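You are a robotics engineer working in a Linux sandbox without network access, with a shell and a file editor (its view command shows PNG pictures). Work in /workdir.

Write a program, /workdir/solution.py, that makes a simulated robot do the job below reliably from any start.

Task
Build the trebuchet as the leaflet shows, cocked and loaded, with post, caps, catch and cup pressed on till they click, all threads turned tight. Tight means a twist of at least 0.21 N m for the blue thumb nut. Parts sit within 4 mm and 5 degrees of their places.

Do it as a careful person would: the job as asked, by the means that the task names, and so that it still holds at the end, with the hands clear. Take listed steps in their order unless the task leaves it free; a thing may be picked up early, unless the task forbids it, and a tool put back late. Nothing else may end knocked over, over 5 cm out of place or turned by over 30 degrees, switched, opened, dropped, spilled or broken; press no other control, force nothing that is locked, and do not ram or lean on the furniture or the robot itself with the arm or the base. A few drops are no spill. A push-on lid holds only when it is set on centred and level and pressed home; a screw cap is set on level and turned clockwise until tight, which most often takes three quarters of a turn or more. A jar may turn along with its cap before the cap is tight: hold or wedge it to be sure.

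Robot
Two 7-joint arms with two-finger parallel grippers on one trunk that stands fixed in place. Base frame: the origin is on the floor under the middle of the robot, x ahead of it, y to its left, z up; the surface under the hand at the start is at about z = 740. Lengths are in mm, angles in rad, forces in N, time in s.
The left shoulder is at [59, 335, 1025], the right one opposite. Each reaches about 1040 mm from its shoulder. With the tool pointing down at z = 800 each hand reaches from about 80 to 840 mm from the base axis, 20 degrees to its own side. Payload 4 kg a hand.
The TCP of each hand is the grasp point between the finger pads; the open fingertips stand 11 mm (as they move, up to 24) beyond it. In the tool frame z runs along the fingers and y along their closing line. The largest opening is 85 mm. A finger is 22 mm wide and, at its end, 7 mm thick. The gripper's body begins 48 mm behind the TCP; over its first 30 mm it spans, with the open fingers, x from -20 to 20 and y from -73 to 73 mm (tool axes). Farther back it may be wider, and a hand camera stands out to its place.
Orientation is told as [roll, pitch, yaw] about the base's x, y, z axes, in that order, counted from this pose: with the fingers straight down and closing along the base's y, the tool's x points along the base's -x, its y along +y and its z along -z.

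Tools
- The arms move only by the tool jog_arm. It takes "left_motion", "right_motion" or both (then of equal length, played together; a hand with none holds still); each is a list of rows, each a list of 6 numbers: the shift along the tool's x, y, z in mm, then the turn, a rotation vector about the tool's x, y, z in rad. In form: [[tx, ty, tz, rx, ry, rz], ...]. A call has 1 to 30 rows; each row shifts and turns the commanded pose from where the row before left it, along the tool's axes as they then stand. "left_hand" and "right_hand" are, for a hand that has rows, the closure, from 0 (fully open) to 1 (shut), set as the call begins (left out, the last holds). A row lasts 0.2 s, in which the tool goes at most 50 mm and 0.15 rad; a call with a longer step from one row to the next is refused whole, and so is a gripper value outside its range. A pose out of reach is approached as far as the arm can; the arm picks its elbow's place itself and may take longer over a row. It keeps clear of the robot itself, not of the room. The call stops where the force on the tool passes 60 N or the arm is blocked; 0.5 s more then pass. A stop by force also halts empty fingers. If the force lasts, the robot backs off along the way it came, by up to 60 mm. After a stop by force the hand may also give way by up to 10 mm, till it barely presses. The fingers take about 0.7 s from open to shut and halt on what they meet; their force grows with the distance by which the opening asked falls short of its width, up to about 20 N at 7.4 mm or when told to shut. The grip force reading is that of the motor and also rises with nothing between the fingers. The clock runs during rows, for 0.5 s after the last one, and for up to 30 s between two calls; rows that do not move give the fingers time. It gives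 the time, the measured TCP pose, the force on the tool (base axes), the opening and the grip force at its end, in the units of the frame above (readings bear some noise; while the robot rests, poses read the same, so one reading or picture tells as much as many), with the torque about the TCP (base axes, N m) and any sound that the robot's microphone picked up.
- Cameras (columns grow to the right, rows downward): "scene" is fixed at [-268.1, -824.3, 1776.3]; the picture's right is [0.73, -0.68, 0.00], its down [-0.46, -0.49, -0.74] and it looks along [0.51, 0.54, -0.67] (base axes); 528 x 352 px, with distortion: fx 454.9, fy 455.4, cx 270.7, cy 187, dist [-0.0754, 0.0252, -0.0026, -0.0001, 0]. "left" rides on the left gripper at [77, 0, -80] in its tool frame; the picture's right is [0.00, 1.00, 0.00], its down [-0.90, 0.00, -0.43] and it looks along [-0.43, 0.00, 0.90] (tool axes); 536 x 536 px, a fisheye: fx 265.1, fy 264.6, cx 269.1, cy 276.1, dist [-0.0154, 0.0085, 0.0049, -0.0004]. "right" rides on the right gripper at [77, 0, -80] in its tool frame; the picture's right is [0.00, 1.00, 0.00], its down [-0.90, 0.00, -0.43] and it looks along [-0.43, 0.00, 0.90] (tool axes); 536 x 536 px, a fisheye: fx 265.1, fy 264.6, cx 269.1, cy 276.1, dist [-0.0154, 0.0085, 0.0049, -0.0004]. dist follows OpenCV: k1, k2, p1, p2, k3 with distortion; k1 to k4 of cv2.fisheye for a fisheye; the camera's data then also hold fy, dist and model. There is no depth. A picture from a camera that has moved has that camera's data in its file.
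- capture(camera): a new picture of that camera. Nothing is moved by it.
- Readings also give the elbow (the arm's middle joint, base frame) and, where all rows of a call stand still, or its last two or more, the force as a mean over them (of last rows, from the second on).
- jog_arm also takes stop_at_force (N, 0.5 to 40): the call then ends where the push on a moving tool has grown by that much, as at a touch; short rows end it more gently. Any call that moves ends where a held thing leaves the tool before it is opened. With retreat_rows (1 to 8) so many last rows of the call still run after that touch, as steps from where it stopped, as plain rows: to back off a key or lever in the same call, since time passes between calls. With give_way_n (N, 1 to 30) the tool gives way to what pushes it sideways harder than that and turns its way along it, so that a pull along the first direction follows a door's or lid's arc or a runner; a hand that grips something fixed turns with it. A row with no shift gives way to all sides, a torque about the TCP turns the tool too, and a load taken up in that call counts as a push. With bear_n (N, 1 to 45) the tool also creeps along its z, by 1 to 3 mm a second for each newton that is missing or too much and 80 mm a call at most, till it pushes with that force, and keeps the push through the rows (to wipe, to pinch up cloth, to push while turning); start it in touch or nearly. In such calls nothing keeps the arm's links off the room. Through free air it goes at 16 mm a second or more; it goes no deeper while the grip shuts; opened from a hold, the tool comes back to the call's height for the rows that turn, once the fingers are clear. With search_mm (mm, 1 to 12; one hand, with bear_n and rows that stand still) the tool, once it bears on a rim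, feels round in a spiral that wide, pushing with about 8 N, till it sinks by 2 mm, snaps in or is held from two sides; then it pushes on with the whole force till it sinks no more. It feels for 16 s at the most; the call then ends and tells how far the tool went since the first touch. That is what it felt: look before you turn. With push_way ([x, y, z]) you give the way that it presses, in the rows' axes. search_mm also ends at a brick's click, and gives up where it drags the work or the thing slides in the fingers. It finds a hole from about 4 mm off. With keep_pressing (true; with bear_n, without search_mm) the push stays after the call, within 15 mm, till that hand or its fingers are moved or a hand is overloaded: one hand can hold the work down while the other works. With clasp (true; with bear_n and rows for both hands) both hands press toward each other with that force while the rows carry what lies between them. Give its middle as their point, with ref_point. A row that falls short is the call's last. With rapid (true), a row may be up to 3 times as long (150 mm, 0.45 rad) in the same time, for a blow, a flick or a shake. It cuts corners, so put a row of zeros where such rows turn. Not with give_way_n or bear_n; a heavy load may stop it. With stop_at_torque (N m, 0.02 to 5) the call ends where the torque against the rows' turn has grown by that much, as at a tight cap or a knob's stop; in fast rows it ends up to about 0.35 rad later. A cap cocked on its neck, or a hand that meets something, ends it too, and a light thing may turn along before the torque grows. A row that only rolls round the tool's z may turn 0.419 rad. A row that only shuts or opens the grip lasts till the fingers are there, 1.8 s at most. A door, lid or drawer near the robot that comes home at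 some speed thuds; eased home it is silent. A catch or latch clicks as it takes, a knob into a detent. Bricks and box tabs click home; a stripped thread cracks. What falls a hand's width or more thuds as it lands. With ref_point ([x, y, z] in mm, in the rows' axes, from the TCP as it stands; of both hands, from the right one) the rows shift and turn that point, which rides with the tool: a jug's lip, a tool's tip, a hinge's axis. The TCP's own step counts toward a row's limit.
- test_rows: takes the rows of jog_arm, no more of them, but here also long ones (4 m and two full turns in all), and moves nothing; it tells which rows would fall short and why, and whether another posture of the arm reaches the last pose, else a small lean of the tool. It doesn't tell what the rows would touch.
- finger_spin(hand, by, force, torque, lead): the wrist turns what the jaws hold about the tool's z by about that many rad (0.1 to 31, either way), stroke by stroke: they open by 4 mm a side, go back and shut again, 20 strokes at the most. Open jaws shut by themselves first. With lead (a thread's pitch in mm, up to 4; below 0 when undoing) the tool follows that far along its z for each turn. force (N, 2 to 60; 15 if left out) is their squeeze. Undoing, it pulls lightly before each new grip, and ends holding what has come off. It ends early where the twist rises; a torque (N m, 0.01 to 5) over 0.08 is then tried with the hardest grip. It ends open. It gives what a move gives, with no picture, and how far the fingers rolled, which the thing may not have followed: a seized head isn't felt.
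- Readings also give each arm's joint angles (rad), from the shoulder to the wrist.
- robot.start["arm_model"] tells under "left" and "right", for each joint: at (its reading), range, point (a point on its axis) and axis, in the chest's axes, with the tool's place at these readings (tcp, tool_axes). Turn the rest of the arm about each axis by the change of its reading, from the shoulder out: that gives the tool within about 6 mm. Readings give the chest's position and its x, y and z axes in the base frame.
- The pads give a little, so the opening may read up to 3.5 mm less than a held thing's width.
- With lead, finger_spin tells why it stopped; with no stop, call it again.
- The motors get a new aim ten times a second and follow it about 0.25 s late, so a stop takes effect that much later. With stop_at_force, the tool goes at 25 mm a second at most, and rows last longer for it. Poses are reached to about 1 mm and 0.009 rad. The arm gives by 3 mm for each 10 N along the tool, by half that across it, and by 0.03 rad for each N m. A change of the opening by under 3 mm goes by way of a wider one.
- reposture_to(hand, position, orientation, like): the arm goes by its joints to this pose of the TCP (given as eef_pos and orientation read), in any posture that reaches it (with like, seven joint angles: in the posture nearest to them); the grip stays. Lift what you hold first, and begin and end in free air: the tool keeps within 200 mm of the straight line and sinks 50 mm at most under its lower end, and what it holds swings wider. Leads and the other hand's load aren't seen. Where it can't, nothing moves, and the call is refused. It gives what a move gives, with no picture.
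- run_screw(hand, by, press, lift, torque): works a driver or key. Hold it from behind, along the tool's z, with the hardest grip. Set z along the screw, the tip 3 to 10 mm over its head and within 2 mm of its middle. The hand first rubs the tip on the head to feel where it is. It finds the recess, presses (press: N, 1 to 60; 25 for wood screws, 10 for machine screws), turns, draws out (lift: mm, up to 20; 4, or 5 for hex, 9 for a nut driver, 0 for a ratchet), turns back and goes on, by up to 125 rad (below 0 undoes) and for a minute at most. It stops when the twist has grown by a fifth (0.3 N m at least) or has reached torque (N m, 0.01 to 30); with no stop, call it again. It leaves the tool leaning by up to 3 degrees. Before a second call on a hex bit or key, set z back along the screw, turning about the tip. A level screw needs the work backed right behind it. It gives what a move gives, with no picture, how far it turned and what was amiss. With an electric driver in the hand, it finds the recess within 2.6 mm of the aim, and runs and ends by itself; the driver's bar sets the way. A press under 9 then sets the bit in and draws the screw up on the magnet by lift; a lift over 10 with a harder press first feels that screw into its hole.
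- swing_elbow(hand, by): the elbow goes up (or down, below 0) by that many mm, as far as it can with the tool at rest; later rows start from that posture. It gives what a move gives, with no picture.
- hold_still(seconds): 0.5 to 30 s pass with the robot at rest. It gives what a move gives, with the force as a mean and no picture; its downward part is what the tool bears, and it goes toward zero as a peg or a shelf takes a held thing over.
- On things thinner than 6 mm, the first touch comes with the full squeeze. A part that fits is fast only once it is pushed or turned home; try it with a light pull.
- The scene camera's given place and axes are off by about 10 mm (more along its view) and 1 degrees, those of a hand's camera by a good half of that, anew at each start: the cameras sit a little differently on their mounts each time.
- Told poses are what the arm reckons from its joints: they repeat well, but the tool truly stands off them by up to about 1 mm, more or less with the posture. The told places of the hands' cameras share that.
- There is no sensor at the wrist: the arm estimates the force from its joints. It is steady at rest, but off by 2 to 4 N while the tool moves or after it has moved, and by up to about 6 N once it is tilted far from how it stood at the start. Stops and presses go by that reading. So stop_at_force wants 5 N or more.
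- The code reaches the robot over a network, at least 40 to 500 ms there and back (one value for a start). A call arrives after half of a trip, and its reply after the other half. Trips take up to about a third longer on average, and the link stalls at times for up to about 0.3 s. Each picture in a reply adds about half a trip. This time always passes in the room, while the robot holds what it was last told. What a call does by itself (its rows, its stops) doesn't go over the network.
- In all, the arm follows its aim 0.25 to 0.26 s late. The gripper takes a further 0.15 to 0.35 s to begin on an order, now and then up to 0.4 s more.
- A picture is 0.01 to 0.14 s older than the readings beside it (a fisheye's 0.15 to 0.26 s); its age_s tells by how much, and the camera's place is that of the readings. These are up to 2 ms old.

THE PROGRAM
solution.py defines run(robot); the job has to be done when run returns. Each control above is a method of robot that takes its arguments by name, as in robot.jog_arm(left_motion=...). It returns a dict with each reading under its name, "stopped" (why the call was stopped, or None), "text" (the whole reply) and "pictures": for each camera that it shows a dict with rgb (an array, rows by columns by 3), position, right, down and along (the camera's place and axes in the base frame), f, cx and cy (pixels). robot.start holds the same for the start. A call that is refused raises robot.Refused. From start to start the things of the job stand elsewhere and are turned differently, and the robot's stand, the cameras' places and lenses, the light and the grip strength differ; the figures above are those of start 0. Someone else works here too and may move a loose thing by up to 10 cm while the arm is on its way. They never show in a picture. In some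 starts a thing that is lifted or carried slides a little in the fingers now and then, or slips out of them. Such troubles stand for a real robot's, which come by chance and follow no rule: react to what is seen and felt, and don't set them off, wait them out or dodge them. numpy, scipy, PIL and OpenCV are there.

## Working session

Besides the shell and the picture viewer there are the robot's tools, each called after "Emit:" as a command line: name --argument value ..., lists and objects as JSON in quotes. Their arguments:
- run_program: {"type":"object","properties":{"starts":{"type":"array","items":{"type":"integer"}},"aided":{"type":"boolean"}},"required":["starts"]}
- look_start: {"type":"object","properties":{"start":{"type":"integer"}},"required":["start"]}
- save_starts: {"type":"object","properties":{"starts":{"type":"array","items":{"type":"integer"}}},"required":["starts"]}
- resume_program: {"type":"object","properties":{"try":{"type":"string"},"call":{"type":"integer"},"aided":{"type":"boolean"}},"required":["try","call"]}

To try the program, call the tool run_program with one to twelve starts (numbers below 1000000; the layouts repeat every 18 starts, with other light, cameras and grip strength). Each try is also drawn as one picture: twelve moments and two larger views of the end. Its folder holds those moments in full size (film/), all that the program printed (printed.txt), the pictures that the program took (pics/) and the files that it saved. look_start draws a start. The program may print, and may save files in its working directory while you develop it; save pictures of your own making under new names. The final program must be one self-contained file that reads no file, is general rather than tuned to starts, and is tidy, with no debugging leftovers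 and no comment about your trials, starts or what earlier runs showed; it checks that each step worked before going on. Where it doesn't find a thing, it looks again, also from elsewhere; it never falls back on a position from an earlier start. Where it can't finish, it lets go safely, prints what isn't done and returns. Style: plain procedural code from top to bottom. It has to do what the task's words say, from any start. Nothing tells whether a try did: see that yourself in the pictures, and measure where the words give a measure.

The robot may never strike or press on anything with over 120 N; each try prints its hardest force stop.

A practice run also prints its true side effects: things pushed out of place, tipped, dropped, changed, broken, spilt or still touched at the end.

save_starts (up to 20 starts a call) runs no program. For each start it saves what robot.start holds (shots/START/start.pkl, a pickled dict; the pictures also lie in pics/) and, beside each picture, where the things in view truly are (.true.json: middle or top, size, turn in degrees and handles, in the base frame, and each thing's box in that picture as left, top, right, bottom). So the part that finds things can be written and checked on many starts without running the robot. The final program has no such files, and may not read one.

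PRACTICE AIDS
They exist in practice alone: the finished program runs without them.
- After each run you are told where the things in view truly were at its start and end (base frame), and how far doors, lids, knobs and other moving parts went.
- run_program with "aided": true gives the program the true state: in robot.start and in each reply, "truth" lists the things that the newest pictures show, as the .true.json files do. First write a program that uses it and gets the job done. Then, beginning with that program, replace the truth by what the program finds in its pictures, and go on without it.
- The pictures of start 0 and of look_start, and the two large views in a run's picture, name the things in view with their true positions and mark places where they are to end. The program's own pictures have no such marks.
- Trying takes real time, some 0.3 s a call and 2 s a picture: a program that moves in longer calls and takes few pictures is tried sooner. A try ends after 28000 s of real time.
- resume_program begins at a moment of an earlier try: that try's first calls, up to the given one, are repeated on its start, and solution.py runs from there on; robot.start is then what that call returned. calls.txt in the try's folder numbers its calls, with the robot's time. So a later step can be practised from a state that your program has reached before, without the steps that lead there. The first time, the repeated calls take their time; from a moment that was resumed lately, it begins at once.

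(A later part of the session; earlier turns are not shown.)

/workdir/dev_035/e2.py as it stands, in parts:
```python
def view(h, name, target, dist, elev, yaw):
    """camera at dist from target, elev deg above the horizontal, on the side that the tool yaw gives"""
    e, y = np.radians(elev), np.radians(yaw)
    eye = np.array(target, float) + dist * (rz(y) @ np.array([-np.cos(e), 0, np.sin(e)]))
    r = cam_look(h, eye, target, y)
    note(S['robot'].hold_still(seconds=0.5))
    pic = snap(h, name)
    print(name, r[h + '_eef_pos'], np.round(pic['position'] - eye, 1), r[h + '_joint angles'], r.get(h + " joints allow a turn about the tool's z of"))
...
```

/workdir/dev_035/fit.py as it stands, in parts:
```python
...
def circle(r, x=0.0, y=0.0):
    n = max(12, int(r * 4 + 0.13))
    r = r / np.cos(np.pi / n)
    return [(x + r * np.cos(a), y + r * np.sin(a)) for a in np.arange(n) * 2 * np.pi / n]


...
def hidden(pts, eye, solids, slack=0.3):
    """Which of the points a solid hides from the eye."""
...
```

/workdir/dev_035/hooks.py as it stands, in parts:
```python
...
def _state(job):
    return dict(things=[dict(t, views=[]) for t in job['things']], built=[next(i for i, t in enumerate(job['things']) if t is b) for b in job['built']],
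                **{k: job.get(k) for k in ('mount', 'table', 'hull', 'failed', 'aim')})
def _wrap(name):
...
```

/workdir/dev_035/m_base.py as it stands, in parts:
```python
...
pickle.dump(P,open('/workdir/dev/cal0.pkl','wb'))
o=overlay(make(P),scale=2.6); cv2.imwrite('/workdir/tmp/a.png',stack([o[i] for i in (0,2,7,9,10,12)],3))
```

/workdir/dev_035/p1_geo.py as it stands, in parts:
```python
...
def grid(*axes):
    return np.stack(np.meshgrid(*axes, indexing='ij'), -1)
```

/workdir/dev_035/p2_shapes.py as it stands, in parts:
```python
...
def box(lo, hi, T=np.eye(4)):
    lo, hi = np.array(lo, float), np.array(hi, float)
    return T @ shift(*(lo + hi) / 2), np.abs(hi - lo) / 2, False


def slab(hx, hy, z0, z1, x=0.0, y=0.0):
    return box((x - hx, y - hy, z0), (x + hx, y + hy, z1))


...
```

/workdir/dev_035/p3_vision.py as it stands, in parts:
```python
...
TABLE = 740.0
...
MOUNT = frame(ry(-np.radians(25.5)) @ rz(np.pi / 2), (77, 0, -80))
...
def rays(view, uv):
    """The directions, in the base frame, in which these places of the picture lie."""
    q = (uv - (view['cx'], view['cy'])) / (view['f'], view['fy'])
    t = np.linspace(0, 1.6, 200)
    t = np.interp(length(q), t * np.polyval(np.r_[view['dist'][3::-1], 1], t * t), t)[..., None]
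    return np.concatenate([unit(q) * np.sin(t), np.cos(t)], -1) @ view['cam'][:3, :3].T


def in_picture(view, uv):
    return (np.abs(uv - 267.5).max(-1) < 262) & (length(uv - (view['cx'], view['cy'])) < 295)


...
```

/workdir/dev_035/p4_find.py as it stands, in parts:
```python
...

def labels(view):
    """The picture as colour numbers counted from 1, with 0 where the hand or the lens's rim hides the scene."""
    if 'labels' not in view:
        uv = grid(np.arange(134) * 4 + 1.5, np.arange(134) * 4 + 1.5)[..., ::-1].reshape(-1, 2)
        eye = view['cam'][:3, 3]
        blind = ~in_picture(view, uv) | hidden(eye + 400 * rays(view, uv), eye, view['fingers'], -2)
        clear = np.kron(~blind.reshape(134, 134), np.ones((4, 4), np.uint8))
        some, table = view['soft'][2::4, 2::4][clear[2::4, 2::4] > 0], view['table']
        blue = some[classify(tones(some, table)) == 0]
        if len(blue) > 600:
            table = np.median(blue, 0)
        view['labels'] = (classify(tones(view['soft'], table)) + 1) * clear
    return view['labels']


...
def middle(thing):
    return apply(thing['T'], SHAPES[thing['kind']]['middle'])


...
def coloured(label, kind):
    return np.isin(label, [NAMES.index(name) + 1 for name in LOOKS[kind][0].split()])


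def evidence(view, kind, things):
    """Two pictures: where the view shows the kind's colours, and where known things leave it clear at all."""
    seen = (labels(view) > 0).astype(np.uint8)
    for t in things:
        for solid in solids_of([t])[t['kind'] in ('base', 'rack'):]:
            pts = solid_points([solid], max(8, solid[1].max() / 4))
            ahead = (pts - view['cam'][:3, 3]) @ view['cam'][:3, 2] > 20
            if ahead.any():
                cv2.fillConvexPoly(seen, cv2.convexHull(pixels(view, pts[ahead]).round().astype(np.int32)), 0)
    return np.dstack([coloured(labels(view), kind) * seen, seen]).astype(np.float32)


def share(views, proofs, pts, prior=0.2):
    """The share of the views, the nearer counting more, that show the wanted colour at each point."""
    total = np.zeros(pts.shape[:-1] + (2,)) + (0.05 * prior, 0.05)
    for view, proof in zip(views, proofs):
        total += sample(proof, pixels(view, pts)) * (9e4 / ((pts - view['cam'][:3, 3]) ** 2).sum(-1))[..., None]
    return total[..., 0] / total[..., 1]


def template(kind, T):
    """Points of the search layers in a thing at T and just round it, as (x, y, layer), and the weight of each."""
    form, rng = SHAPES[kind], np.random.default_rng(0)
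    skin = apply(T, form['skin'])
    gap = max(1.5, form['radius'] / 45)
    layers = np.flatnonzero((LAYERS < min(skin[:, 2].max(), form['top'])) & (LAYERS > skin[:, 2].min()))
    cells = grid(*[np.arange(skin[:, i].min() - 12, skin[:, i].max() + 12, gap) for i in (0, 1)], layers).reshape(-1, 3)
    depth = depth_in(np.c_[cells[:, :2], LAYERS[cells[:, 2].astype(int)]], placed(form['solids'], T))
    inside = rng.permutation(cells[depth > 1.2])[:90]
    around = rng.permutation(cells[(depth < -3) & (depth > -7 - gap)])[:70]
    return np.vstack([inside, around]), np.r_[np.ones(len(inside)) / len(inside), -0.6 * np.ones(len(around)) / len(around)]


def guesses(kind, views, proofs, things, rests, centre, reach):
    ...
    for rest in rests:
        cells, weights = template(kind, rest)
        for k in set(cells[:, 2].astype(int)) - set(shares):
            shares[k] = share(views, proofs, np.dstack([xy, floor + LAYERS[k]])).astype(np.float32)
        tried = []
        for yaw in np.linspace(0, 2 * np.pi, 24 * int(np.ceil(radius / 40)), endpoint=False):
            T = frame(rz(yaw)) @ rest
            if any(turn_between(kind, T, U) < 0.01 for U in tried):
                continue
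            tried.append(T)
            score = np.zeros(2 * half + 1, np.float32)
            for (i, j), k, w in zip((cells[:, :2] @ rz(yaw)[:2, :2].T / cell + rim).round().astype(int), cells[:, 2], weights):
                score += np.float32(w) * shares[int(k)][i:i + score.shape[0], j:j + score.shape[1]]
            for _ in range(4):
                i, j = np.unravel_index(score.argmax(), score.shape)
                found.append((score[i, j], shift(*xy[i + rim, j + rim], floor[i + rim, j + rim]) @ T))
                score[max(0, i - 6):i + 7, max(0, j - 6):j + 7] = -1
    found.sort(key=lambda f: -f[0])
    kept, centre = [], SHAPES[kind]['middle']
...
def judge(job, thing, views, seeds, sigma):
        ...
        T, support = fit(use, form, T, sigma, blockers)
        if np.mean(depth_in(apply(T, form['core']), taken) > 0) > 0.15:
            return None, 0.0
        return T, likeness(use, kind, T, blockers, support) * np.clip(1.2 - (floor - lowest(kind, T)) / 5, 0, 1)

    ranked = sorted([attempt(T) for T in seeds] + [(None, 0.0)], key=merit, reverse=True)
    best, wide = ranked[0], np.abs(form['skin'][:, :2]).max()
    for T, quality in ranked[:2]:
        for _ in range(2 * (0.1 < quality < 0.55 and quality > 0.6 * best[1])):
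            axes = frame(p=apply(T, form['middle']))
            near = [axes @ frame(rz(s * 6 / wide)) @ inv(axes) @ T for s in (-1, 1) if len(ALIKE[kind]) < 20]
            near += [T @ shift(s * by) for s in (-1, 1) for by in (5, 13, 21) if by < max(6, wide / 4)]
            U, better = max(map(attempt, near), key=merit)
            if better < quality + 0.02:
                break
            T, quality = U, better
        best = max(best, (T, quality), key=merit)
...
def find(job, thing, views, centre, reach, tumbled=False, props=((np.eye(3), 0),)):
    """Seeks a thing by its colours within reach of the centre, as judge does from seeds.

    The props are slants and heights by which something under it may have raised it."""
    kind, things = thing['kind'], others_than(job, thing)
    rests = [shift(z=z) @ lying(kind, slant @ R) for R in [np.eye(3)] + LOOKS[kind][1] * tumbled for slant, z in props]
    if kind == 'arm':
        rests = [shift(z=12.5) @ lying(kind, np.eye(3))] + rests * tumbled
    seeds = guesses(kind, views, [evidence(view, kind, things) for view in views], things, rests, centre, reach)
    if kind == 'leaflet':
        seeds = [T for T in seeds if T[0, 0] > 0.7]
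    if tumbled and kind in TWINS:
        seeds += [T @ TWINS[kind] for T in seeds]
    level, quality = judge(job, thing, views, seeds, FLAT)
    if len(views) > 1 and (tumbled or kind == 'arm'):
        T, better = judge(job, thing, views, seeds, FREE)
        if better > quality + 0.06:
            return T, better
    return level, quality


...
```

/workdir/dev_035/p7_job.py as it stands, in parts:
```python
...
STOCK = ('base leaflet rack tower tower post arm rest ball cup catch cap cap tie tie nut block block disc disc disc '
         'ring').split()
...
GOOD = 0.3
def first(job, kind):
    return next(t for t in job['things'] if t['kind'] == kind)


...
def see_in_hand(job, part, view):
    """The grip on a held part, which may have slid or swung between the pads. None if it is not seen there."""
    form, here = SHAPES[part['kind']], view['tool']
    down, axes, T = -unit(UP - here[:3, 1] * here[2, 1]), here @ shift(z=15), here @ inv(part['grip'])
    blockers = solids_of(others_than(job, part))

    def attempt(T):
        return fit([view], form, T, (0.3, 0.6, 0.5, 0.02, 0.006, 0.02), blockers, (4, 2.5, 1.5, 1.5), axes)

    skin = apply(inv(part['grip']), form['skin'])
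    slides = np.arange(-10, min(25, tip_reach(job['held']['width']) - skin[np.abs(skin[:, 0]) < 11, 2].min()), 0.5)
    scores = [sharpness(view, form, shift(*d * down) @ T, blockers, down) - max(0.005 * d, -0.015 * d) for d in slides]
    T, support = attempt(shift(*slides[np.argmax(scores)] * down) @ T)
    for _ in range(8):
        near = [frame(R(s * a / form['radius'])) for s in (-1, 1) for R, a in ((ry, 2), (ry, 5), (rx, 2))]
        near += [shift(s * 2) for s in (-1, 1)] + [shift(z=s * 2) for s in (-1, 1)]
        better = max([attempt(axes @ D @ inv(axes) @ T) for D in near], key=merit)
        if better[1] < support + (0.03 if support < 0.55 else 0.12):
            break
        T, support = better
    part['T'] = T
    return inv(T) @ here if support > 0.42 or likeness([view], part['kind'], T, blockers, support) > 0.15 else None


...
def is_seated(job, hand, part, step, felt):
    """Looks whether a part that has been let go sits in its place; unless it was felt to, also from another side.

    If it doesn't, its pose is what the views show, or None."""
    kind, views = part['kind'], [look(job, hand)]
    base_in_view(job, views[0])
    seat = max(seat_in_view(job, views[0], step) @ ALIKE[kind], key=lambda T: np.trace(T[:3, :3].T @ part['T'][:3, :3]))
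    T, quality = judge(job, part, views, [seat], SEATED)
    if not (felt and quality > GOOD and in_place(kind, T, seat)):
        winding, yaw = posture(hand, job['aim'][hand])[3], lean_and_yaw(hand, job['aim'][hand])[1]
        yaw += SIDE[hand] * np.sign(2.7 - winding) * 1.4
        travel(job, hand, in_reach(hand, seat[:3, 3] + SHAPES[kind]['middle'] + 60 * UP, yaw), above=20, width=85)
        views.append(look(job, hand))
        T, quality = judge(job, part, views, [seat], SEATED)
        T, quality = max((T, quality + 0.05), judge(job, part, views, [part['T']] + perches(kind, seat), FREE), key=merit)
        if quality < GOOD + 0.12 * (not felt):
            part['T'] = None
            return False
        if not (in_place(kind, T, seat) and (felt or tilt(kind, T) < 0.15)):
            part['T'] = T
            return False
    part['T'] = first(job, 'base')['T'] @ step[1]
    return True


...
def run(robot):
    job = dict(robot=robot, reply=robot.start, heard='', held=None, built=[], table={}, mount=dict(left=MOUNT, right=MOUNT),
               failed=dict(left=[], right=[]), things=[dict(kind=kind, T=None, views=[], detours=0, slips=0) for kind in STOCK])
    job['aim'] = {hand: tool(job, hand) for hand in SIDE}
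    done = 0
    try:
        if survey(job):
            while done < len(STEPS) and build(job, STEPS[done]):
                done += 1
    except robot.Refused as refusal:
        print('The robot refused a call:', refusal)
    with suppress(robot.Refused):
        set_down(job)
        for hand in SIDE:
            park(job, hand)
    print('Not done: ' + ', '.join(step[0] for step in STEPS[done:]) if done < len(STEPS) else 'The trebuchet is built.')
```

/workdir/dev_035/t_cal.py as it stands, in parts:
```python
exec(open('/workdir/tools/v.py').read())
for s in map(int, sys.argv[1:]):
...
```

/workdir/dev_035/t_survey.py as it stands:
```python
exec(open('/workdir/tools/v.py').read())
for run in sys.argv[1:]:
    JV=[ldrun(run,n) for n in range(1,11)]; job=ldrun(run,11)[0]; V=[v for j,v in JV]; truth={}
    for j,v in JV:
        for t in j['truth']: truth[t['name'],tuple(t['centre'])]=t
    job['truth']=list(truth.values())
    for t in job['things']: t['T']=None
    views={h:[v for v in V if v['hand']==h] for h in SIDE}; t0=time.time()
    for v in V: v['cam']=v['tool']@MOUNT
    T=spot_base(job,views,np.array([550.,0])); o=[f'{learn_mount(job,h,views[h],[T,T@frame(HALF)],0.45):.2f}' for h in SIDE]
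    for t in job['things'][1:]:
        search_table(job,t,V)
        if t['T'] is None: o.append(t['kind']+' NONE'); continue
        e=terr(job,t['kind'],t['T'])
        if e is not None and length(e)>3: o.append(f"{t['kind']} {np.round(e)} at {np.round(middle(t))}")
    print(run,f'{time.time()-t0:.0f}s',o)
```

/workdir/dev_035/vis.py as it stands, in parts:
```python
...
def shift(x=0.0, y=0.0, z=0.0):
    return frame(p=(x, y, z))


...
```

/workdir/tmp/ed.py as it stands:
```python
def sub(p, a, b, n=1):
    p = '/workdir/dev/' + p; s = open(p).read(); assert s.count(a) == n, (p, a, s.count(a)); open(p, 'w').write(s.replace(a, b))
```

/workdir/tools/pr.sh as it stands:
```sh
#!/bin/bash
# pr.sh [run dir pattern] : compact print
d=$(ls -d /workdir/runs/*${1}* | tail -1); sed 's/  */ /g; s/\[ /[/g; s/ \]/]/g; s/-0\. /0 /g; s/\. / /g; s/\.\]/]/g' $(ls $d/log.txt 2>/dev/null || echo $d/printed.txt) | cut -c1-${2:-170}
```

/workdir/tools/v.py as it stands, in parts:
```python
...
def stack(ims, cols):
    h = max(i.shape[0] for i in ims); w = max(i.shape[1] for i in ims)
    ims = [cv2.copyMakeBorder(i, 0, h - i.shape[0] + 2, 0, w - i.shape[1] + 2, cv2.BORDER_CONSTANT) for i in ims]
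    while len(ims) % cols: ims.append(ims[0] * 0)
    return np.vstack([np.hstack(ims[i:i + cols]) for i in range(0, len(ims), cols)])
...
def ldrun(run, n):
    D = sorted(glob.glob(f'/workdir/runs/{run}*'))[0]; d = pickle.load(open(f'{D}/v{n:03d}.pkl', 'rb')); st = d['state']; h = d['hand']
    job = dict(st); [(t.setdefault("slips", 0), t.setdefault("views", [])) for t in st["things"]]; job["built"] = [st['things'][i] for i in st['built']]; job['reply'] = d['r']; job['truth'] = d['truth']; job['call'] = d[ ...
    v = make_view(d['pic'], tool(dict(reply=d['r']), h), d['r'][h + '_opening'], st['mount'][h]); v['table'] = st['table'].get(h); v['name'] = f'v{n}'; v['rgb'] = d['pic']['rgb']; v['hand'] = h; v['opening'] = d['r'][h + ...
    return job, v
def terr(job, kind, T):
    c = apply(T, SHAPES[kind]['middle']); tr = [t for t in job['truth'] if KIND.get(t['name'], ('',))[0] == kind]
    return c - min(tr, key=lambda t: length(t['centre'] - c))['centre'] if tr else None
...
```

```bash
cd /workdir; cat > tmp/a.py <<'E'
exec(open('/workdir/tools/v.py').read())
def table_top(views):
    pts = grid(np.arange(100, 1300, 6.0), np.arange(-1000, 1000, 6.0), [TABLE])[:, :, 0]
    blue = share(views, [np.dstack([labels(v) == 1, labels(v) > 0]).astype(np.float32) for v in views], pts)
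    b = cv2.morphologyEx((blue > 0.5).astype(np.uint8), cv2.MORPH_OPEN, np.ones((3, 3)))
    count, patches, stats, _ = cv2.connectedComponentsWithStats(b)
    P = pts[patches == 1 + stats[1:, 4].argmax()][:, :2].astype(np.float32)
    return blue, cv2.minAreaRect(P), P
ims=[]
for D in sorted(glob.glob('/workdir/runs/03[35]_start*'))[:24]:
    run=os.path.basename(D); job,_=ldrun(run,11); V=[ldrun(run,n)[1] for n in range(1,11)]
    for v in V: v['table']=job['table'][v['hand']]; v['cam']=v['tool']@job['mount'][v['hand']]
    blue,r,P=table_top(V); im=cv2.cvtColor((blue*255).astype(np.uint8),cv2.COLOR_GRAY2BGR)
    B=cv2.boxPoints(r); cv2.polylines(im,[np.round((B-(100,-1000))/6).astype(np.int32)[:,::-1].copy()],True,(0,0,255))
    for t in job['things']:
        if t['T'] is not None: c=(middle(t)[:2]-(100,-1000))/6; cv2.circle(im,(int(c[1]),int(c[0])),2,(0,200,0),-1)
    im=im[::-1,::-1].copy(); cv2.putText(im,run,(5,15),0,.5,(0,255,255),1); ims.append(im)
    print(run,np.round(r[0]),np.round(r[1]),round(r[2],1),P.min(0),P.max(0),np.round(first(job,'base')['T'][:2,3]))
cv2.imwrite('/workdir/tmp/a.png',stack(ims,5))
E
python3 tmp/a.py
```

```text
033_start88 [676. 236.] [1524.  636.] 90.0 [ 358. -526.] [994. 998.] [567. -43.]
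033_start89 [727. 236.] [1524.  630.] 90.0 [ 412. -526.] [1042.  998.] [598. -49.]
033_start90 [572. 236.] [ 634. 1528.] 0.3 [ 256. -526.] [892. 998.] [469. -33.]
033_start91 [676. 236.] [1524.  636.] 90.0 [ 358. -526.] [994. 998.] [557. -50.]
033_start92 [676. 236.] [1524.  636.] 90.0 [ 358. -526.] [994. 998.] [564. -58.]
033_start93 [727. 287.] [1422.  630.] 90.0 [ 412. -424.] [1042.  998.] [595.   7.]
033_start94 [628. 209.] [1578.  636.] 90.0 [ 310. -580.] [946. 998.] [520. -88.]
033_start95 [727. 212.] [1572.  630.] 90.0 [ 412. -574.] [1042.  998.] [ 591. -106.]
033_start96 [775. 287.] [1422.  630.] 90.0 [ 460. -424.] [1090.  998.] [645.  59.]
033_start97 [724. 212.] [1572.  636.] 90.0 [ 406. -574.] [1042.  998.] [ 589. -103.]
033_start98 [676. 284.] [1428.  636.] 90.0 [ 358. -430.] [994. 998.] [572.  72.]
033_start99 [628. 212.] [1572.  636.] 90.0 [ 310. -574.] [946. 998.] [ 507. -141.]
035_start100 [676. 236.] [ 636. 1524.] 0.0 [ 358. -526.] [994. 998.] [565. -73.]
035_start101 [625. 260.] [1476.  630.] 90.0 [ 310. -478.] [940. 998.] [507.   1.]
035_start102 [625. 236.] [1524.  630.] 90.0 [ 310. -526.] [940. 998.] [519. -42.]
035_start103 [676. 260.] [1476.  636.] 90.0 [ 358. -478.] [994. 998.] [566.  16.]
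035_start104 [724. 287.] [1422.  636.] 90.0 [ 406. -424.] [1042.  998.] [616.  10.]
035_start105 [726. 236.] [ 634. 1527.] 0.2 [ 406. -526.] [1042.  998.] [610. -82.]
035_start106 [673. 236.] [ 630. 1524.] 0.0 [ 358. -526.] [988. 998.] [565. -42.]
035_start107 [724. 236.] [ 631. 1527.] 0.2 [ 406. -526.] [1042.  998.] [599. -49.]
035_start108 [577. 236.] [1524.  630.] 90.0 [ 262. -526.] [892. 998.] [468. -32.]
035_start109 [676. 236.] [1524.  636.] 90.0 [ 358. -526.] [994. 998.] [557. -50.]
035_start110 [676. 236.] [1524.  636.] 90.0 [ 358. -526.] [994. 998.] [564. -58.]
035_start111 [727. 284.] [1428.  630.] 90.0 [ 412. -430.] [1042.  998.] [594.   7.]
```

View /workdir/tmp/a.png

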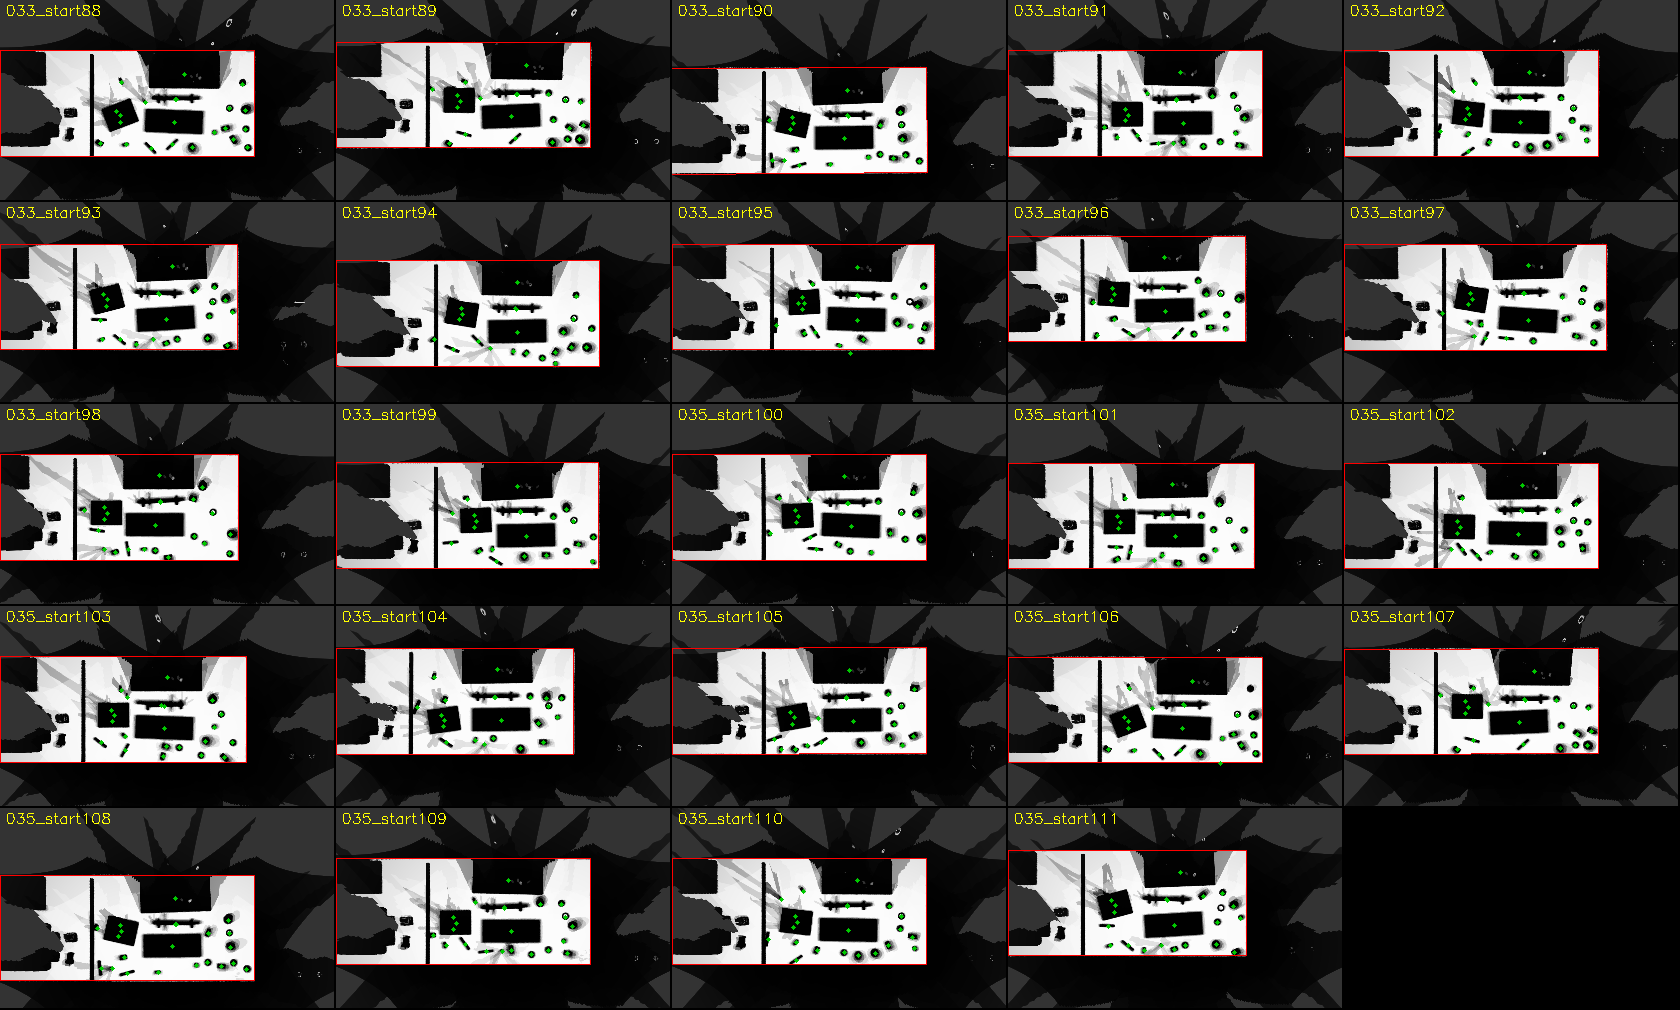

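```bash
cd /workdir; tools/pr.sh 035_start105 170 | awk '/TAKE tie/{c++} c>=1' | head -48; echo; tools/pr.sh 035_start100 170 | awk '/TAKE catch/{c++} c>=1' | head -20
```

```text
[292s c132 v30] TAKE tie left cost4.5 w14.0 tips[0 0 1.9] [483.4 106.9 766.4] y-60 t0.0 
[299s c135 v31] judge tie 1 1 q0.92 [483.3 106.8 740] y120 t0.0 err[0.3 -0.2 0.6]
[303s c137 v31] down free [0.7 -0.1 -0.5] r0.3 F [0.9 0.4 0.9]
[309s c142 v32] taken 14.0 [0.6 0 0.1]
[317s c145 v33] inhand s0.78 [0.4 0 -0.7] [-0.1 -0.2 0.2] err[-0.5 0.2 0.7]
[322s c147 v33] down free [0.3 -0.4 0.5] r0.1 F [1.2 0.1 3]
[327s c152 v34] judge tie 1 1 q0.85 [610 19.4 785] y1 t0.2 err[-0.1 0.3 0.6]
[327s c152 v34] IS_SEATED True
[327s c152 v34] TAKE tie left cost5.0 w14.0 tips[0 0 1.9] [500.1 387.4 766.4] y-71 t0.0 
[336s c156 v35] judge tie 1 1 q0.64 [500 387.1 740] y109 t0.0 err[-2 6.1 0.6]
[340s c158 v35] down free [-0.7 -0.4 -0.8] r0.4 F [-0.1 0.4 0.2]
[346s c163 v36] taken 14.0 [0.2 0 0.7]
[356s c167 v37] inhand s0.60 [1 -0.9 -0.3] [-3.5 0.8 0.1] err[4.9 0.2 0.3] tilt1
[360s c169 v37] down TOUCH [0.6 -0.2 16] r0.2 F [-0.6 0.6 0.6]
[362s c170 v37] press 8 {} [0.5 -0.1 -0.2] F [-0.7 2.1 8.8]
[364s c173 v38] inhand s0.56 [0 0.1 0.1] [-0.4 0.5 -0] err[6.2 0.9 0.3] tilt4
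[368s c175 v38] down TOUCH [0.2 0 15.7] r0.3 F [-1 3 -0.3]
[370s c176 v38] press 8 {} [0.4 -0.1 -0.3] F [-1.1 2.4 7.8]
[375s c181 v39] judge tie 1 1 q0.51 [609.7 -82.5 785] y0 t0.1 err[4.7 0.5 -14.4]
[384s c185 v40] judge tie 2 1 q0.28 [609.8 -82.5 785] y0 t0.1 err[4.8 0.5 -14.4]
[384s c185 v40] judge tie 2 13 q0.62 [610.2 -82.8 800.3] y0 t3.1 err[5.1 0 0.9]
[384s c185 v40] IS_SEATED False
[384s c185 v40] TAKE tie right cost3.3 w14.0 tips[0 0 -9.4] [610 -83.6 815.4] y0 t3.1 
[399s c189 v41] judge tie 1 1 q0.66 [610.3 -83.4 800.7] y-180 t1.6 err[5.2 -0.4 1.3]
[404s c191 v41] down free [0.7 -0.2 0.2] r0.3 F [-0.1 0.1 2.2]
[410s c196 v42] taken 13.7 [0.4 0 -0.2]
[416s c199 v43] inhand s0.54 [-0.5 -0.5 -4.2] [-3.8 0.1 0.1] err[5.3 0.2 5.5] tilt2
[420s c201 v43] down TOUCH [0.4 -0.2 20.8] r0.2 F [0.5 0.1 2]
[421s c202 v43] press 8 {} [0.4 0 -0.3] F [-1.4 -0.9 7.2]
[424s c205 v44] inhand s0.61 [0.6 -0.1 -2.8] [-2.9 -2.7 0.1] err[5.8 -0.1 3.9] tilt4
[428s c207 v44] down TOUCH [0.2 0.3 19.4] r0.4 F [0.6 -0.2 2.1]
[430s c208 v44] press 8 {} [0.4 -0.1 -0.1] F [-0.5 -0.2 7.2]
[436s c209 v44] > jog_arm {'bear_n': 8, 'search_mm': 3} the right tool went since the first touch: [4.3, -0.7, -12.7] | stopped in row 4 (right hand): it sank and bears a
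[436s c209 v44] press 8 {'search_mm': 3} [4.3 -0.6 -12.5] F [0.8 1.3 2.8]
[441s c214 v45] judge tie 1 1 q0.69 [609.8 -83.8 785] y180 t0.1 err[-1.2 -0.8 0.6]
[450s c218 v46] judge tie 2 1 q0.70 [610.2 -83.4 784.9] y180 t0.3 err[-0.8 -0.4 0.5]
[450s c218 v46] judge tie 2 13 q0.78 [609.9 -83.7 784.2] y180 t0.9 err[-1 -0.7 -0.2]
[450s c218 v46] IS_SEATED True
[450s c218 v46] TAKE post right cost0.7 w16 tips[0 3.6 113.5] [620.8 124.6 877.1] y-7 t15.0 
[460s c222 v47] judge post 1 1 q0.56 [622.7 123.9 740] y-96 t0.0 err[-0.3 -0.1 0.3]
[465s c224 v47] down free [0.6 -0.4 -0] r0.2 F [-0.8 -0.3 3]
[471s c229 v48] taken 15.6 [1 0 -0.2]
[478s c232 v49] inhand s0.64 [0.3 0.3 -0.6] [0.2 0.1 -0.3] err[-0.6 -0.6 -0.1]
[484s c234 v49] down TOUCH [0.2 0.7 1.7] r0.4 F [-0.2 1.1 2.3]
[486s c235 v49] > jog_arm {'bear_n': 8} heard: snap
[486s c235 v49] press 8 {} [-0.3 -0.7 -1.4] F [-4.4 -1.2 7.3]
[491s c240 v50] judge post 1 1 q0.46 [611.7 -177 755.2] y-90 t0.1 err[-0.1 0 0.4]
[491s c240 v50] IS_SEATED True

[517s c251 v52] TAKE catch right cost2.9 w5.6 tips[0 1 18.1] [452.6 -2 781.7] y61 t15.0 
[523s c254 v53] judge catch 1 1 q0.65 [454.3 2.1 740] y-29 t0.0 err[0.3 0.1 0.3]
[527s c256 v53] down free [-0.2 -0.3 0.1] r0.4 F [0.1 -3.1 2.9]
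[533s c261 v54] taken 5.9 [-0.2 0 -0]
[535s c262 v54] DROP 0.23 [451.7 -2.1 855.7]
[536s c263 v54] > jog_arm {'right_hand': 0.8720657276995305} heard: thud
[537s c264 v54] > jog_arm {'right_hand': 1.0} heard: thud
[537s c264 v54] PUT False
[562s c278 v57] judge catch 3 10 q0.00 [421.6 -72.6 757.4] y-35 t58.0 err[124.6 -241.7 739.8] tilt121
[562s c278 v57] judge catch 3 10 q0.00 [421 -73.7 755.5] y-53 t59.1 err[123.6 -243.1 738.2] tilt121
[562s c278 v57] judge catch 3 10 q0.00 [428.6 -67 761.2] y-93 t90.0 err[127.3 -242.4 751.2] tilt121
[562s c278 v57] judge catch 3 10 q0.00 [428.7 -66.4 760.7] y-91 t89.3 err[127.4 -242.1 750.5] tilt121
[622s c310 v67] judge catch 13 5 q0.22 [397.6 -617.9 740] y68 t0.0 
[622s c310 v67] judge catch 13 10 q0.23 [399.4 -624.5 763.3] y172 t63.1 
[622s c310 v67] judge catch 13 10 q0.18 [395.1 -632.7 755.2] y-109 t74.1 
[622s c310 v67] SEEK None
[664s c328 v72] > reposture_to {'hand': 'left', 'position': [330, 450, 1060], 'orientation': [0, 0, 0.7], 'like': [-0.4, 0.1, 0, 1.8, 0, 1.3, 2.8]} 
[684s c343 v77] judge catch 10 5 q0.22 [398.2 -620.3 740] y61 t0.0 
[684s c343 v77] judge catch 10 10 q0.24 [401.1 -627 763.3] y-171 t63.1 
[684s c343 v77] judge catch 10 10 q0.25 [400.4 -627 766.6] y-175 t58.5 
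```

```bash
cd /workdir; cat tmp/ed.py; cat > tmp/e1.py <<'E'
exec(open('/workdir/tmp/ed.py').read())
sub('p4_find.py', '''def labels(view):
    """The picture as colour numbers counted from 1, with 0 where the hand or the lens's rim hides the scene."""
    if 'labels' not in view:
        uv = grid(np.arange(134) * 4 + 1.5, np.arange(134) * 4 + 1.5)[..., ::-1].reshape(-1, 2)
        eye = view['cam'][:3, 3]
        blind = ~in_picture(view, uv) | hidden(eye + 400 * rays(view, uv), eye, view['fingers'], -2)
        clear = np.kron(~blind.reshape(134, 134), np.ones((4, 4), np.uint8))
''', '''def misses(view, solids, slack):
    """A picture of where the lens shows the scene and the line of sight passes the solids by."""
    uv, eye = grid(np.arange(134) * 4 + 1.5, np.arange(134) * 4 + 1.5)[..., ::-1].reshape(-1, 2), view['cam'][:3, 3]
    free = in_picture(view, uv) & ~hidden(eye + 3000 * rays(view, uv), eye, solids, slack)
    return np.kron(free.reshape(134, 134), np.ones((4, 4), np.uint8))


def labels(view):
    """The picture as colour numbers counted from 1, with 0 where the hand or the lens's rim hides the scene."""
    if 'labels' not in view:
        clear = misses(view, view['fingers'], -2)
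''')
sub('p4_find.py', '''def evidence(view, kind, things):
    """Two pictures: where the view shows the kind's colours, and where known things leave it clear at all."""
    seen = (labels(view) > 0).astype(np.uint8)
    for t in things:
''', '''def evidence(view, kind, things, top):
    """Two pictures: where the view shows the kind's colours, and where it tells anything at all.

    It doesn't where known things stand, nor beyond the table's top if the room has those colours too."""
    seen, wanted = (labels(view) > 0).astype(np.uint8), coloured(labels(view), kind)
    room = seen * misses(view, [top], 0)
    if (wanted * room).sum() > 0.1 * room.sum():
        seen -= room
    for t in [t for t in things if t['kind'] != 'ring']:
''')
sub('p4_find.py', "return np.dstack([coloured(labels(view), kind) * seen, seen]).astype(np.float32)", "return np.dstack([wanted * seen, seen]).astype(np.float32)")
sub('p4_find.py', '''def template(kind, T):''', '''def table_top(views):
    """The table's top as a solid: the bounds of the largest blue patch at its height."""
    pts = grid(np.arange(100, 1300, 4.0), np.arange(-1000, 1000, 4.0), [TABLE])[:, :, 0]
    blue = share(views, [np.dstack([labels(v) == 1, labels(v) > 0]).astype(np.float32) for v in views], pts) > 0.5
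    _, patches, stats, _ = cv2.connectedComponentsWithStats(cv2.erode(blue.astype(np.uint8), np.ones((3, 3))))
    pts = pts[patches == 1 + stats[1:, cv2.CC_STAT_AREA].argmax()]
    return box(pts.min(0) - (2, 2, 1), pts.max(0) + (2, 2, 0))


def template(kind, T):''')
sub('p4_find.py', "[evidence(view, kind, things) for view in views]", "[evidence(view, kind, things, job['top']) for view in views]")
sub('p4_find.py', "0.1 < quality < 0.55 and", "0.1 < quality < 0.8 and")
sub('p7_job.py', '''            continue
        for thing in job['things'][1:]:''', '''            continue
        job['top'] = table_top(views['left'] + views['right'])
        for thing in job['things'][1:]:''')
sub('p7_job.py', "near += [shift(s * 2) for s in (-1, 1)] + [shift(z=s * 2) for s in (-1, 1)]", "near += [shift(by) for by in (-5, -2, 2, 5)] + [shift(z=by) for by in (-2, 2)]")
sub('p7_job.py', '''    If it doesn't, its pose is what the views show, or None."""''', '''    If it doesn't, its pose is what the views show, or None. A disc must show plainly: the one under it is much like it."""''')
sub('p7_job.py', "if quality < GOOD + 0.12 * (not felt):", "if quality < (GOOD if felt else 0.58 if kind == 'disc' else 0.42):")
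sub('p7_job.py', '''    job = dict(robot=robot, reply=robot.start, heard='', held=None, built=[], table={}, mount=dict(left=MOUNT, right=MOUNT),
               failed=dict(left=[], right=[]), things=[dict(kind=kind, T=None, views=[], detours=0, slips=0) for kind in STOCK])''',
'''    job = dict(robot=robot, reply=robot.start, heard='', held=None, built=[], table={}, top=slab(3000, 3000, 0, TABLE),
               mount=dict(left=MOUNT, right=MOUNT), failed=dict(left=[], right=[]),
               things=[dict(kind=kind, T=None, views=[], detours=0, slips=0) for kind in STOCK])''')
sub('hooks.py', "('mount', 'table', 'hull', 'failed', 'aim')", "('mount', 'table', 'hull', 'failed', 'aim', 'top')")
E
python3 tmp/e1.py
python3 - <<'E'
import re
p='/workdir/tools/v.py'; s=open(p).read()
s=s.replace("job = dict(st); [(","job = dict(st); job.setdefault('top', slab(3000, 3000, 0, TABLE)); [(")
open(p,'w').write(s)
p='/workdir/dev/t_survey.py'; s=open(p).read()
s=s.replace("    for t in job['things'][1:]:\n        search_table","    job['top']=table_top(V)\n    for t in job['things'][1:]:\n        search_table")
s=s.replace("    for t in job['things']: t['T']=None\n","    for t in job['things']: t['T']=None\n    job['top']=slab(3000, 3000, 0, TABLE)\n")
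s=s.replace("        e=terr(","        if t['kind'] in ('ring','nut','cup'): o.append(f\"{t['kind'][0]}{np.round(middle(t)[:2]).astype(int)}\")\n        e=terr(")
s=s.replace("',o)","',' '.join(o),flush=True)")
open(p,'w').write(s)
E
(python3 dev/t_survey.py 035_start111 035_start106 > tmp/s1.txt 2>&1 &  python3 dev/t_survey.py 035_start105 033_start95 > tmp/s2.txt 2>&1; wait); cat tmp/s1.txt tmp/s2.txt
```

```text
def sub(p, a, b, n=1):
    p = '/workdir/dev/' + p; s = open(p).read(); assert s.count(a) == n, (p, a, s.count(a)); open(p, 'w').write(s.replace(a, b))
035_start111 48s 0.79 0.80 c[ 480 -244] n[ 638 -392] r[ 695 -274]
035_start106 46s 0.77 0.71 c[ 636 -465] n[ 502 -282] r[ 645 -372]
035_start105 46s 0.78 0.83 c[ 478 -130] n[ 465 -377] r[ 695 -373]
033_start95 44s 0.79 0.79 c[ 573 -349] n[ 551 -424] r[ 695 -423]
```

```bash
cd /workdir; cat tools/odd.sh; for s in 101 102 106 107 110; do echo "== $s"; grep -E "TAKE|NOT TAKEN|PUT F|BACK_OFF|SEEK|DROP |IS_SEATED F|PUSH|NOFIT" runs/035_start$s/log.txt | sed -E 's/^\[([0-9]+)s[^]]*\] */\1 /; s/ tips.*\] +y.* t([0-9.]+) ?(RELAY)?.*/ t\1 \2/; s/ cost/ /; s/ w[0-9.]+//; s/ +/ /g; s/TAKE //; s/ None//; s/ False//; s/NOT TAKEN.*/NT/; s/(DROP [0-9.]+).*/\1/; s/ left/ L/; s/ right/ R/' | tr '\n' ';' | cut -c1-2600; echo; done
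```

```text
#!/bin/bash
# odd.sh pattern : only the unusual lines of runs
for d in /workdir/runs/*${1}*; do echo "== $(basename $d)"; sed 's/  */ /g; s/\[ /[/g; s/ \]/]/g; s/-0\. /0 /g; s/\. / /g; s/\.\]/]/g' $(ls $d/log.txt 2>/dev/null || echo $d/printed.txt) | python3 -c "
import sys, re
L = sys.stdin.read().split('\n'); kind = ''
for l in L:
    m = re.search(r'TAKE (\w+)', l)
    if m: kind = m.group(1)
    odd = re.search(r'TRUTH|RELAY|NOT TAKEN|PUT|SEEK|BACK_OFF|PUSH_HOME|SET_DOWN|False|NOFIT|Trace|Error|File|search_mm|pop|thud|left the|short|block(ed)\b|Not done|real |crack|reposture|Warn|REVIEW|DROP', l)
    m = re.search(r'judge \w+ (\d+) \d+ q([\d.]+)', l)
    if m and (float(m.group(2)) < 0.45 and not re.search('rest|ring|leaflet|base|arm 10|rack', l) or m.group(1) == '2' and 'base' not in l): odd = True
    m = re.search(r'inhand s([\d.]+) \[(.*?)\] \[(.*?)\]', l)
    if m and (float(m.group(1)) < 0.5 or max(abs(float(x)) for x in (m.group(2) + ' ' + m.group(3)).split()) > 2.4): odd = True
    m = re.search(r'down \w+ \[(.*?)\]', l)
    if m and max(abs(float(x)) for x in m.group(1).split()) > 3: odd = True
    m = re.search(r'cost([\d.]+)', l)
    if m and float(m.group(1)) > 6: odd = True
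    if odd: print((l if kind in l else l + ' <' + kind)[:${2:-150}])
"; done
== 101
134 block L 1.8 t0.0 ;160 PUT;190 SEEK;190 block R 1.8 t0.0 ;228 block R 1.8 t0.0 ;263 tower L 0.1 t0.3 ;292 DROP 0.32;294 PUT;297 PUT;323 SEEK;323 tower L 0.1 t0.5 ;374 tower L 13.7 t90.0 ;418 tower R 6.7 t45.0 ;429 BACK_OFF;431 NT;431 tower L 6.7 t45.0 ;488 tie L 4.5 t0.0 ;531 tie L 4.5 t0.0 ;553 DROP 0.2;556 PUT;580 SEEK;580 tie R 21.5 t90.0 ;640 tie R 14.1 t0.0 ;683 tie L 4.1 t0.0 ;744 post L 0.0 t0.0 ;783 arm L 1.6 t2.5 ;826 catch L 1.7 t0.0 ;864 cap L 3.4 t0.0 ;891 DROP 0.63;894 PUT;919 SEEK;919 cap R 4.3 t0.0 ;972 cap L 18.5 t90.0 ;1023 cap R 13.6 t0.0 ;1068 cap L 3.4 t0.0 ;1100 PUT;1112 IS_SEATED;1135 SEEK;1135 cap L 5.1 t15.0 ;1182 disc R 2.6 t0.0 ;1214 PUT;1238 SEEK;1238 disc R 2.6 t0.0 ;1272 PUT;1298 SEEK;1298 disc R 2.6 t0.0 ;1310 BACK_OFF;1322 NT;1322 disc R 2.6 t0.0 ;1364 disc R 2.7 t0.0 ;1390 PUT;1415 SEEK;1415 disc R 2.7 t0.0 ;1465 disc R 4.0 t0.0 ;1518 nut L 1.0 t0.0 ;1546 DROP 0.5;1549 PUT;1578 SEEK;1578 nut R 3.5 t30.0 ;1854 cup R 0.0 t0.0 ;1895 ball R 0.2 t0.0 ;

== 102
116 block R 1.8 t0.0 ;152 block R 1.8 t0.0 ;186 tower L 0.1 t0.6 ;226 tower L 0.1 t0.7 ;258 tie L 4.5 t0.0 ;279 DROP 0.28;281 PUT;301 SEEK;301 tie L 4.9 t0.0 ;321 BACK_OFF;321 NT;321 tie L 5.1 t0.0 ;354 SEEK;354 NT;354 tie L 6.9 t12.8 ;388 NT;405 SEEK;405 tie L 9.8 t4.5 ;456 tie L 10.9 t0.0 ;513 PUT;544 SEEK_BASE;544 tie L 11.7 t0.0 ;585 tie L 4.1 t0.0 ;619 post L 0.3 t15.0 ;661 arm R 1.0 t0.0 ;707 catch R 1.9 t0.0 ;724 DROP 0.39;727 PUT;749 SEEK;749 catch L 2.3 t15.0 ;787 cap L 3.4 t0.0 ;810 DROP 0.29;813 PUT;834 SEEK;834 cap L 3.4 t0.0 ;868 cap L 3.4 t0.0 ;904 disc R 2.4 t0.0 ;945 disc R 2.4 t0.0 ;986 disc R 2.4 t0.0 ;1026 nut R 1.0 t0.0 ;1052 DROP 0.83;1054 PUT;1064 IS_SEATED;1089 SEEK;1089 nut R 11.3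 t90.0 ;1191 SEEK;1191 NT;1191 nut R 1.2 t0.0 ;1446 cup R 0.0 t0.0 ;1478 SEEK;1478 NT;1478 cup R 0.0 t0.0 ;1517 ball R 0.2 t0.0 ;

== 106
116 block R 1.9 t0.0 ;152 block R 1.8 t0.0 ;185 tower L 0.1 t0.2 ;237 tower L 0.1 t0.4 ;268 tie L 4.5 t0.0 ;308 tie L 4.5 t0.0 ;344 post L 0.3 t15.0 ;364 PUT;388 SEEK;388 post L 0.3 t15.0 ;427 arm R 1.6 t15.0 ;442 BACK_OFF;446 NT;446 arm R 1.9 t15.0 ;486 catch L 2.3 t15.0 ;519 DROP 0.5;522 PUT;544 SEEK;544 catch L 16.0 t90.0 ;584 catch R 10.8 t0.0 ;618 PUT;660 SEEK_BASE;660 catch R 10.4 t0.0 ;700 catch R 1.7 t0.0 ;731 cap L 3.6 t0.0 ;770 cap L 4.5 t15.0 ;802 disc R 3.1 t0.0 ;853 disc R 3.3 t0.0 ;894 disc R 13.2 t90.0 ;974 SEEK;974 NT;974 disc R 3.5 t15.0 ;995 DROP 0.44;998 PUT;1019 SEEK;1019 disc R 3.5 t15.0 ;1064 nut R 1.7 t15.0 ;1319 cup R 0.0 t0.0 ;1364 ball R 0.2 t0.0 ;

== 107
215 block R 1.8 t0.0 ;256 block R 1.8 t0.0 ;291 tower L 0.4 t15.2 ;339 tower L 0.1 t0.7 ;371 tie L 4.5 t0.0 ;409 tie R 7.9 t5.2 ;459 post L 1.3 t15.0 ;488 PUT;518 SEEK;518 post L 8.4 t37.5 ;564 PUT;591 SEEK;591 post L 11.4 t90.0 ;642 post R 4.5 t45.0 ;666 PUT;691 SEEK;691 post R 4.7 t45.0 ;751 arm R 2.1 t15.0 ;780 SEEK;780 NT;780 arm R 2.2 t15.0 ;824 catch L 3.4 t30.0 ;875 cap L 4.4 t15.0 ;912 cap L 4.3 t15.0 ;945 disc R 2.4 t0.0 ;1000 disc R 2.5 t0.0 ;1034 disc R 3.7 t15.0 ;1067 DROP 0.8;1069 PUT;1081 nut R 1.4 t0.0 ;1104 DROP 0.52;1106 PUT;1129 SEEK;1129 nut R 4.2 t15.0 ;1399 cup R 0.0 t0.0 ;1444 ball R 0.2 t0.0 ;

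== 110
130 block R 1.8 t0.0 ;176 block R 1.8 t0.0 ;210 tower L 0.1 t0.1 ;258 tower L 0.1 t0.2 ;294 tie L 4.5 t0.0 ;335 tie L 4.5 t0.0 ;377 post L 0.3 t15.0 ;425 arm R 1.7 t15.0 ;471 catch R 1.7 t0.0 ;492 DROP 0.33;494 PUT;523 SEEK;523 catch R 2.8 t15.0 ;572 cap L 3.8 t0.0 ;617 cap L 4.5 t15.0 ;652 disc L 2.4 t0.0 ;696 disc R 2.9 t0.0 ;752 disc R 3.0 t0.0 ;790 nut R 1.7 t15.0 ;1053 cup R 0.0 t0.0 ;1083 DROP 0.29;1086 PUT;1109 SEEK;1109 cup R 0.0 t0.0 ;1154 ball R 0.2 t0.0 ;
```

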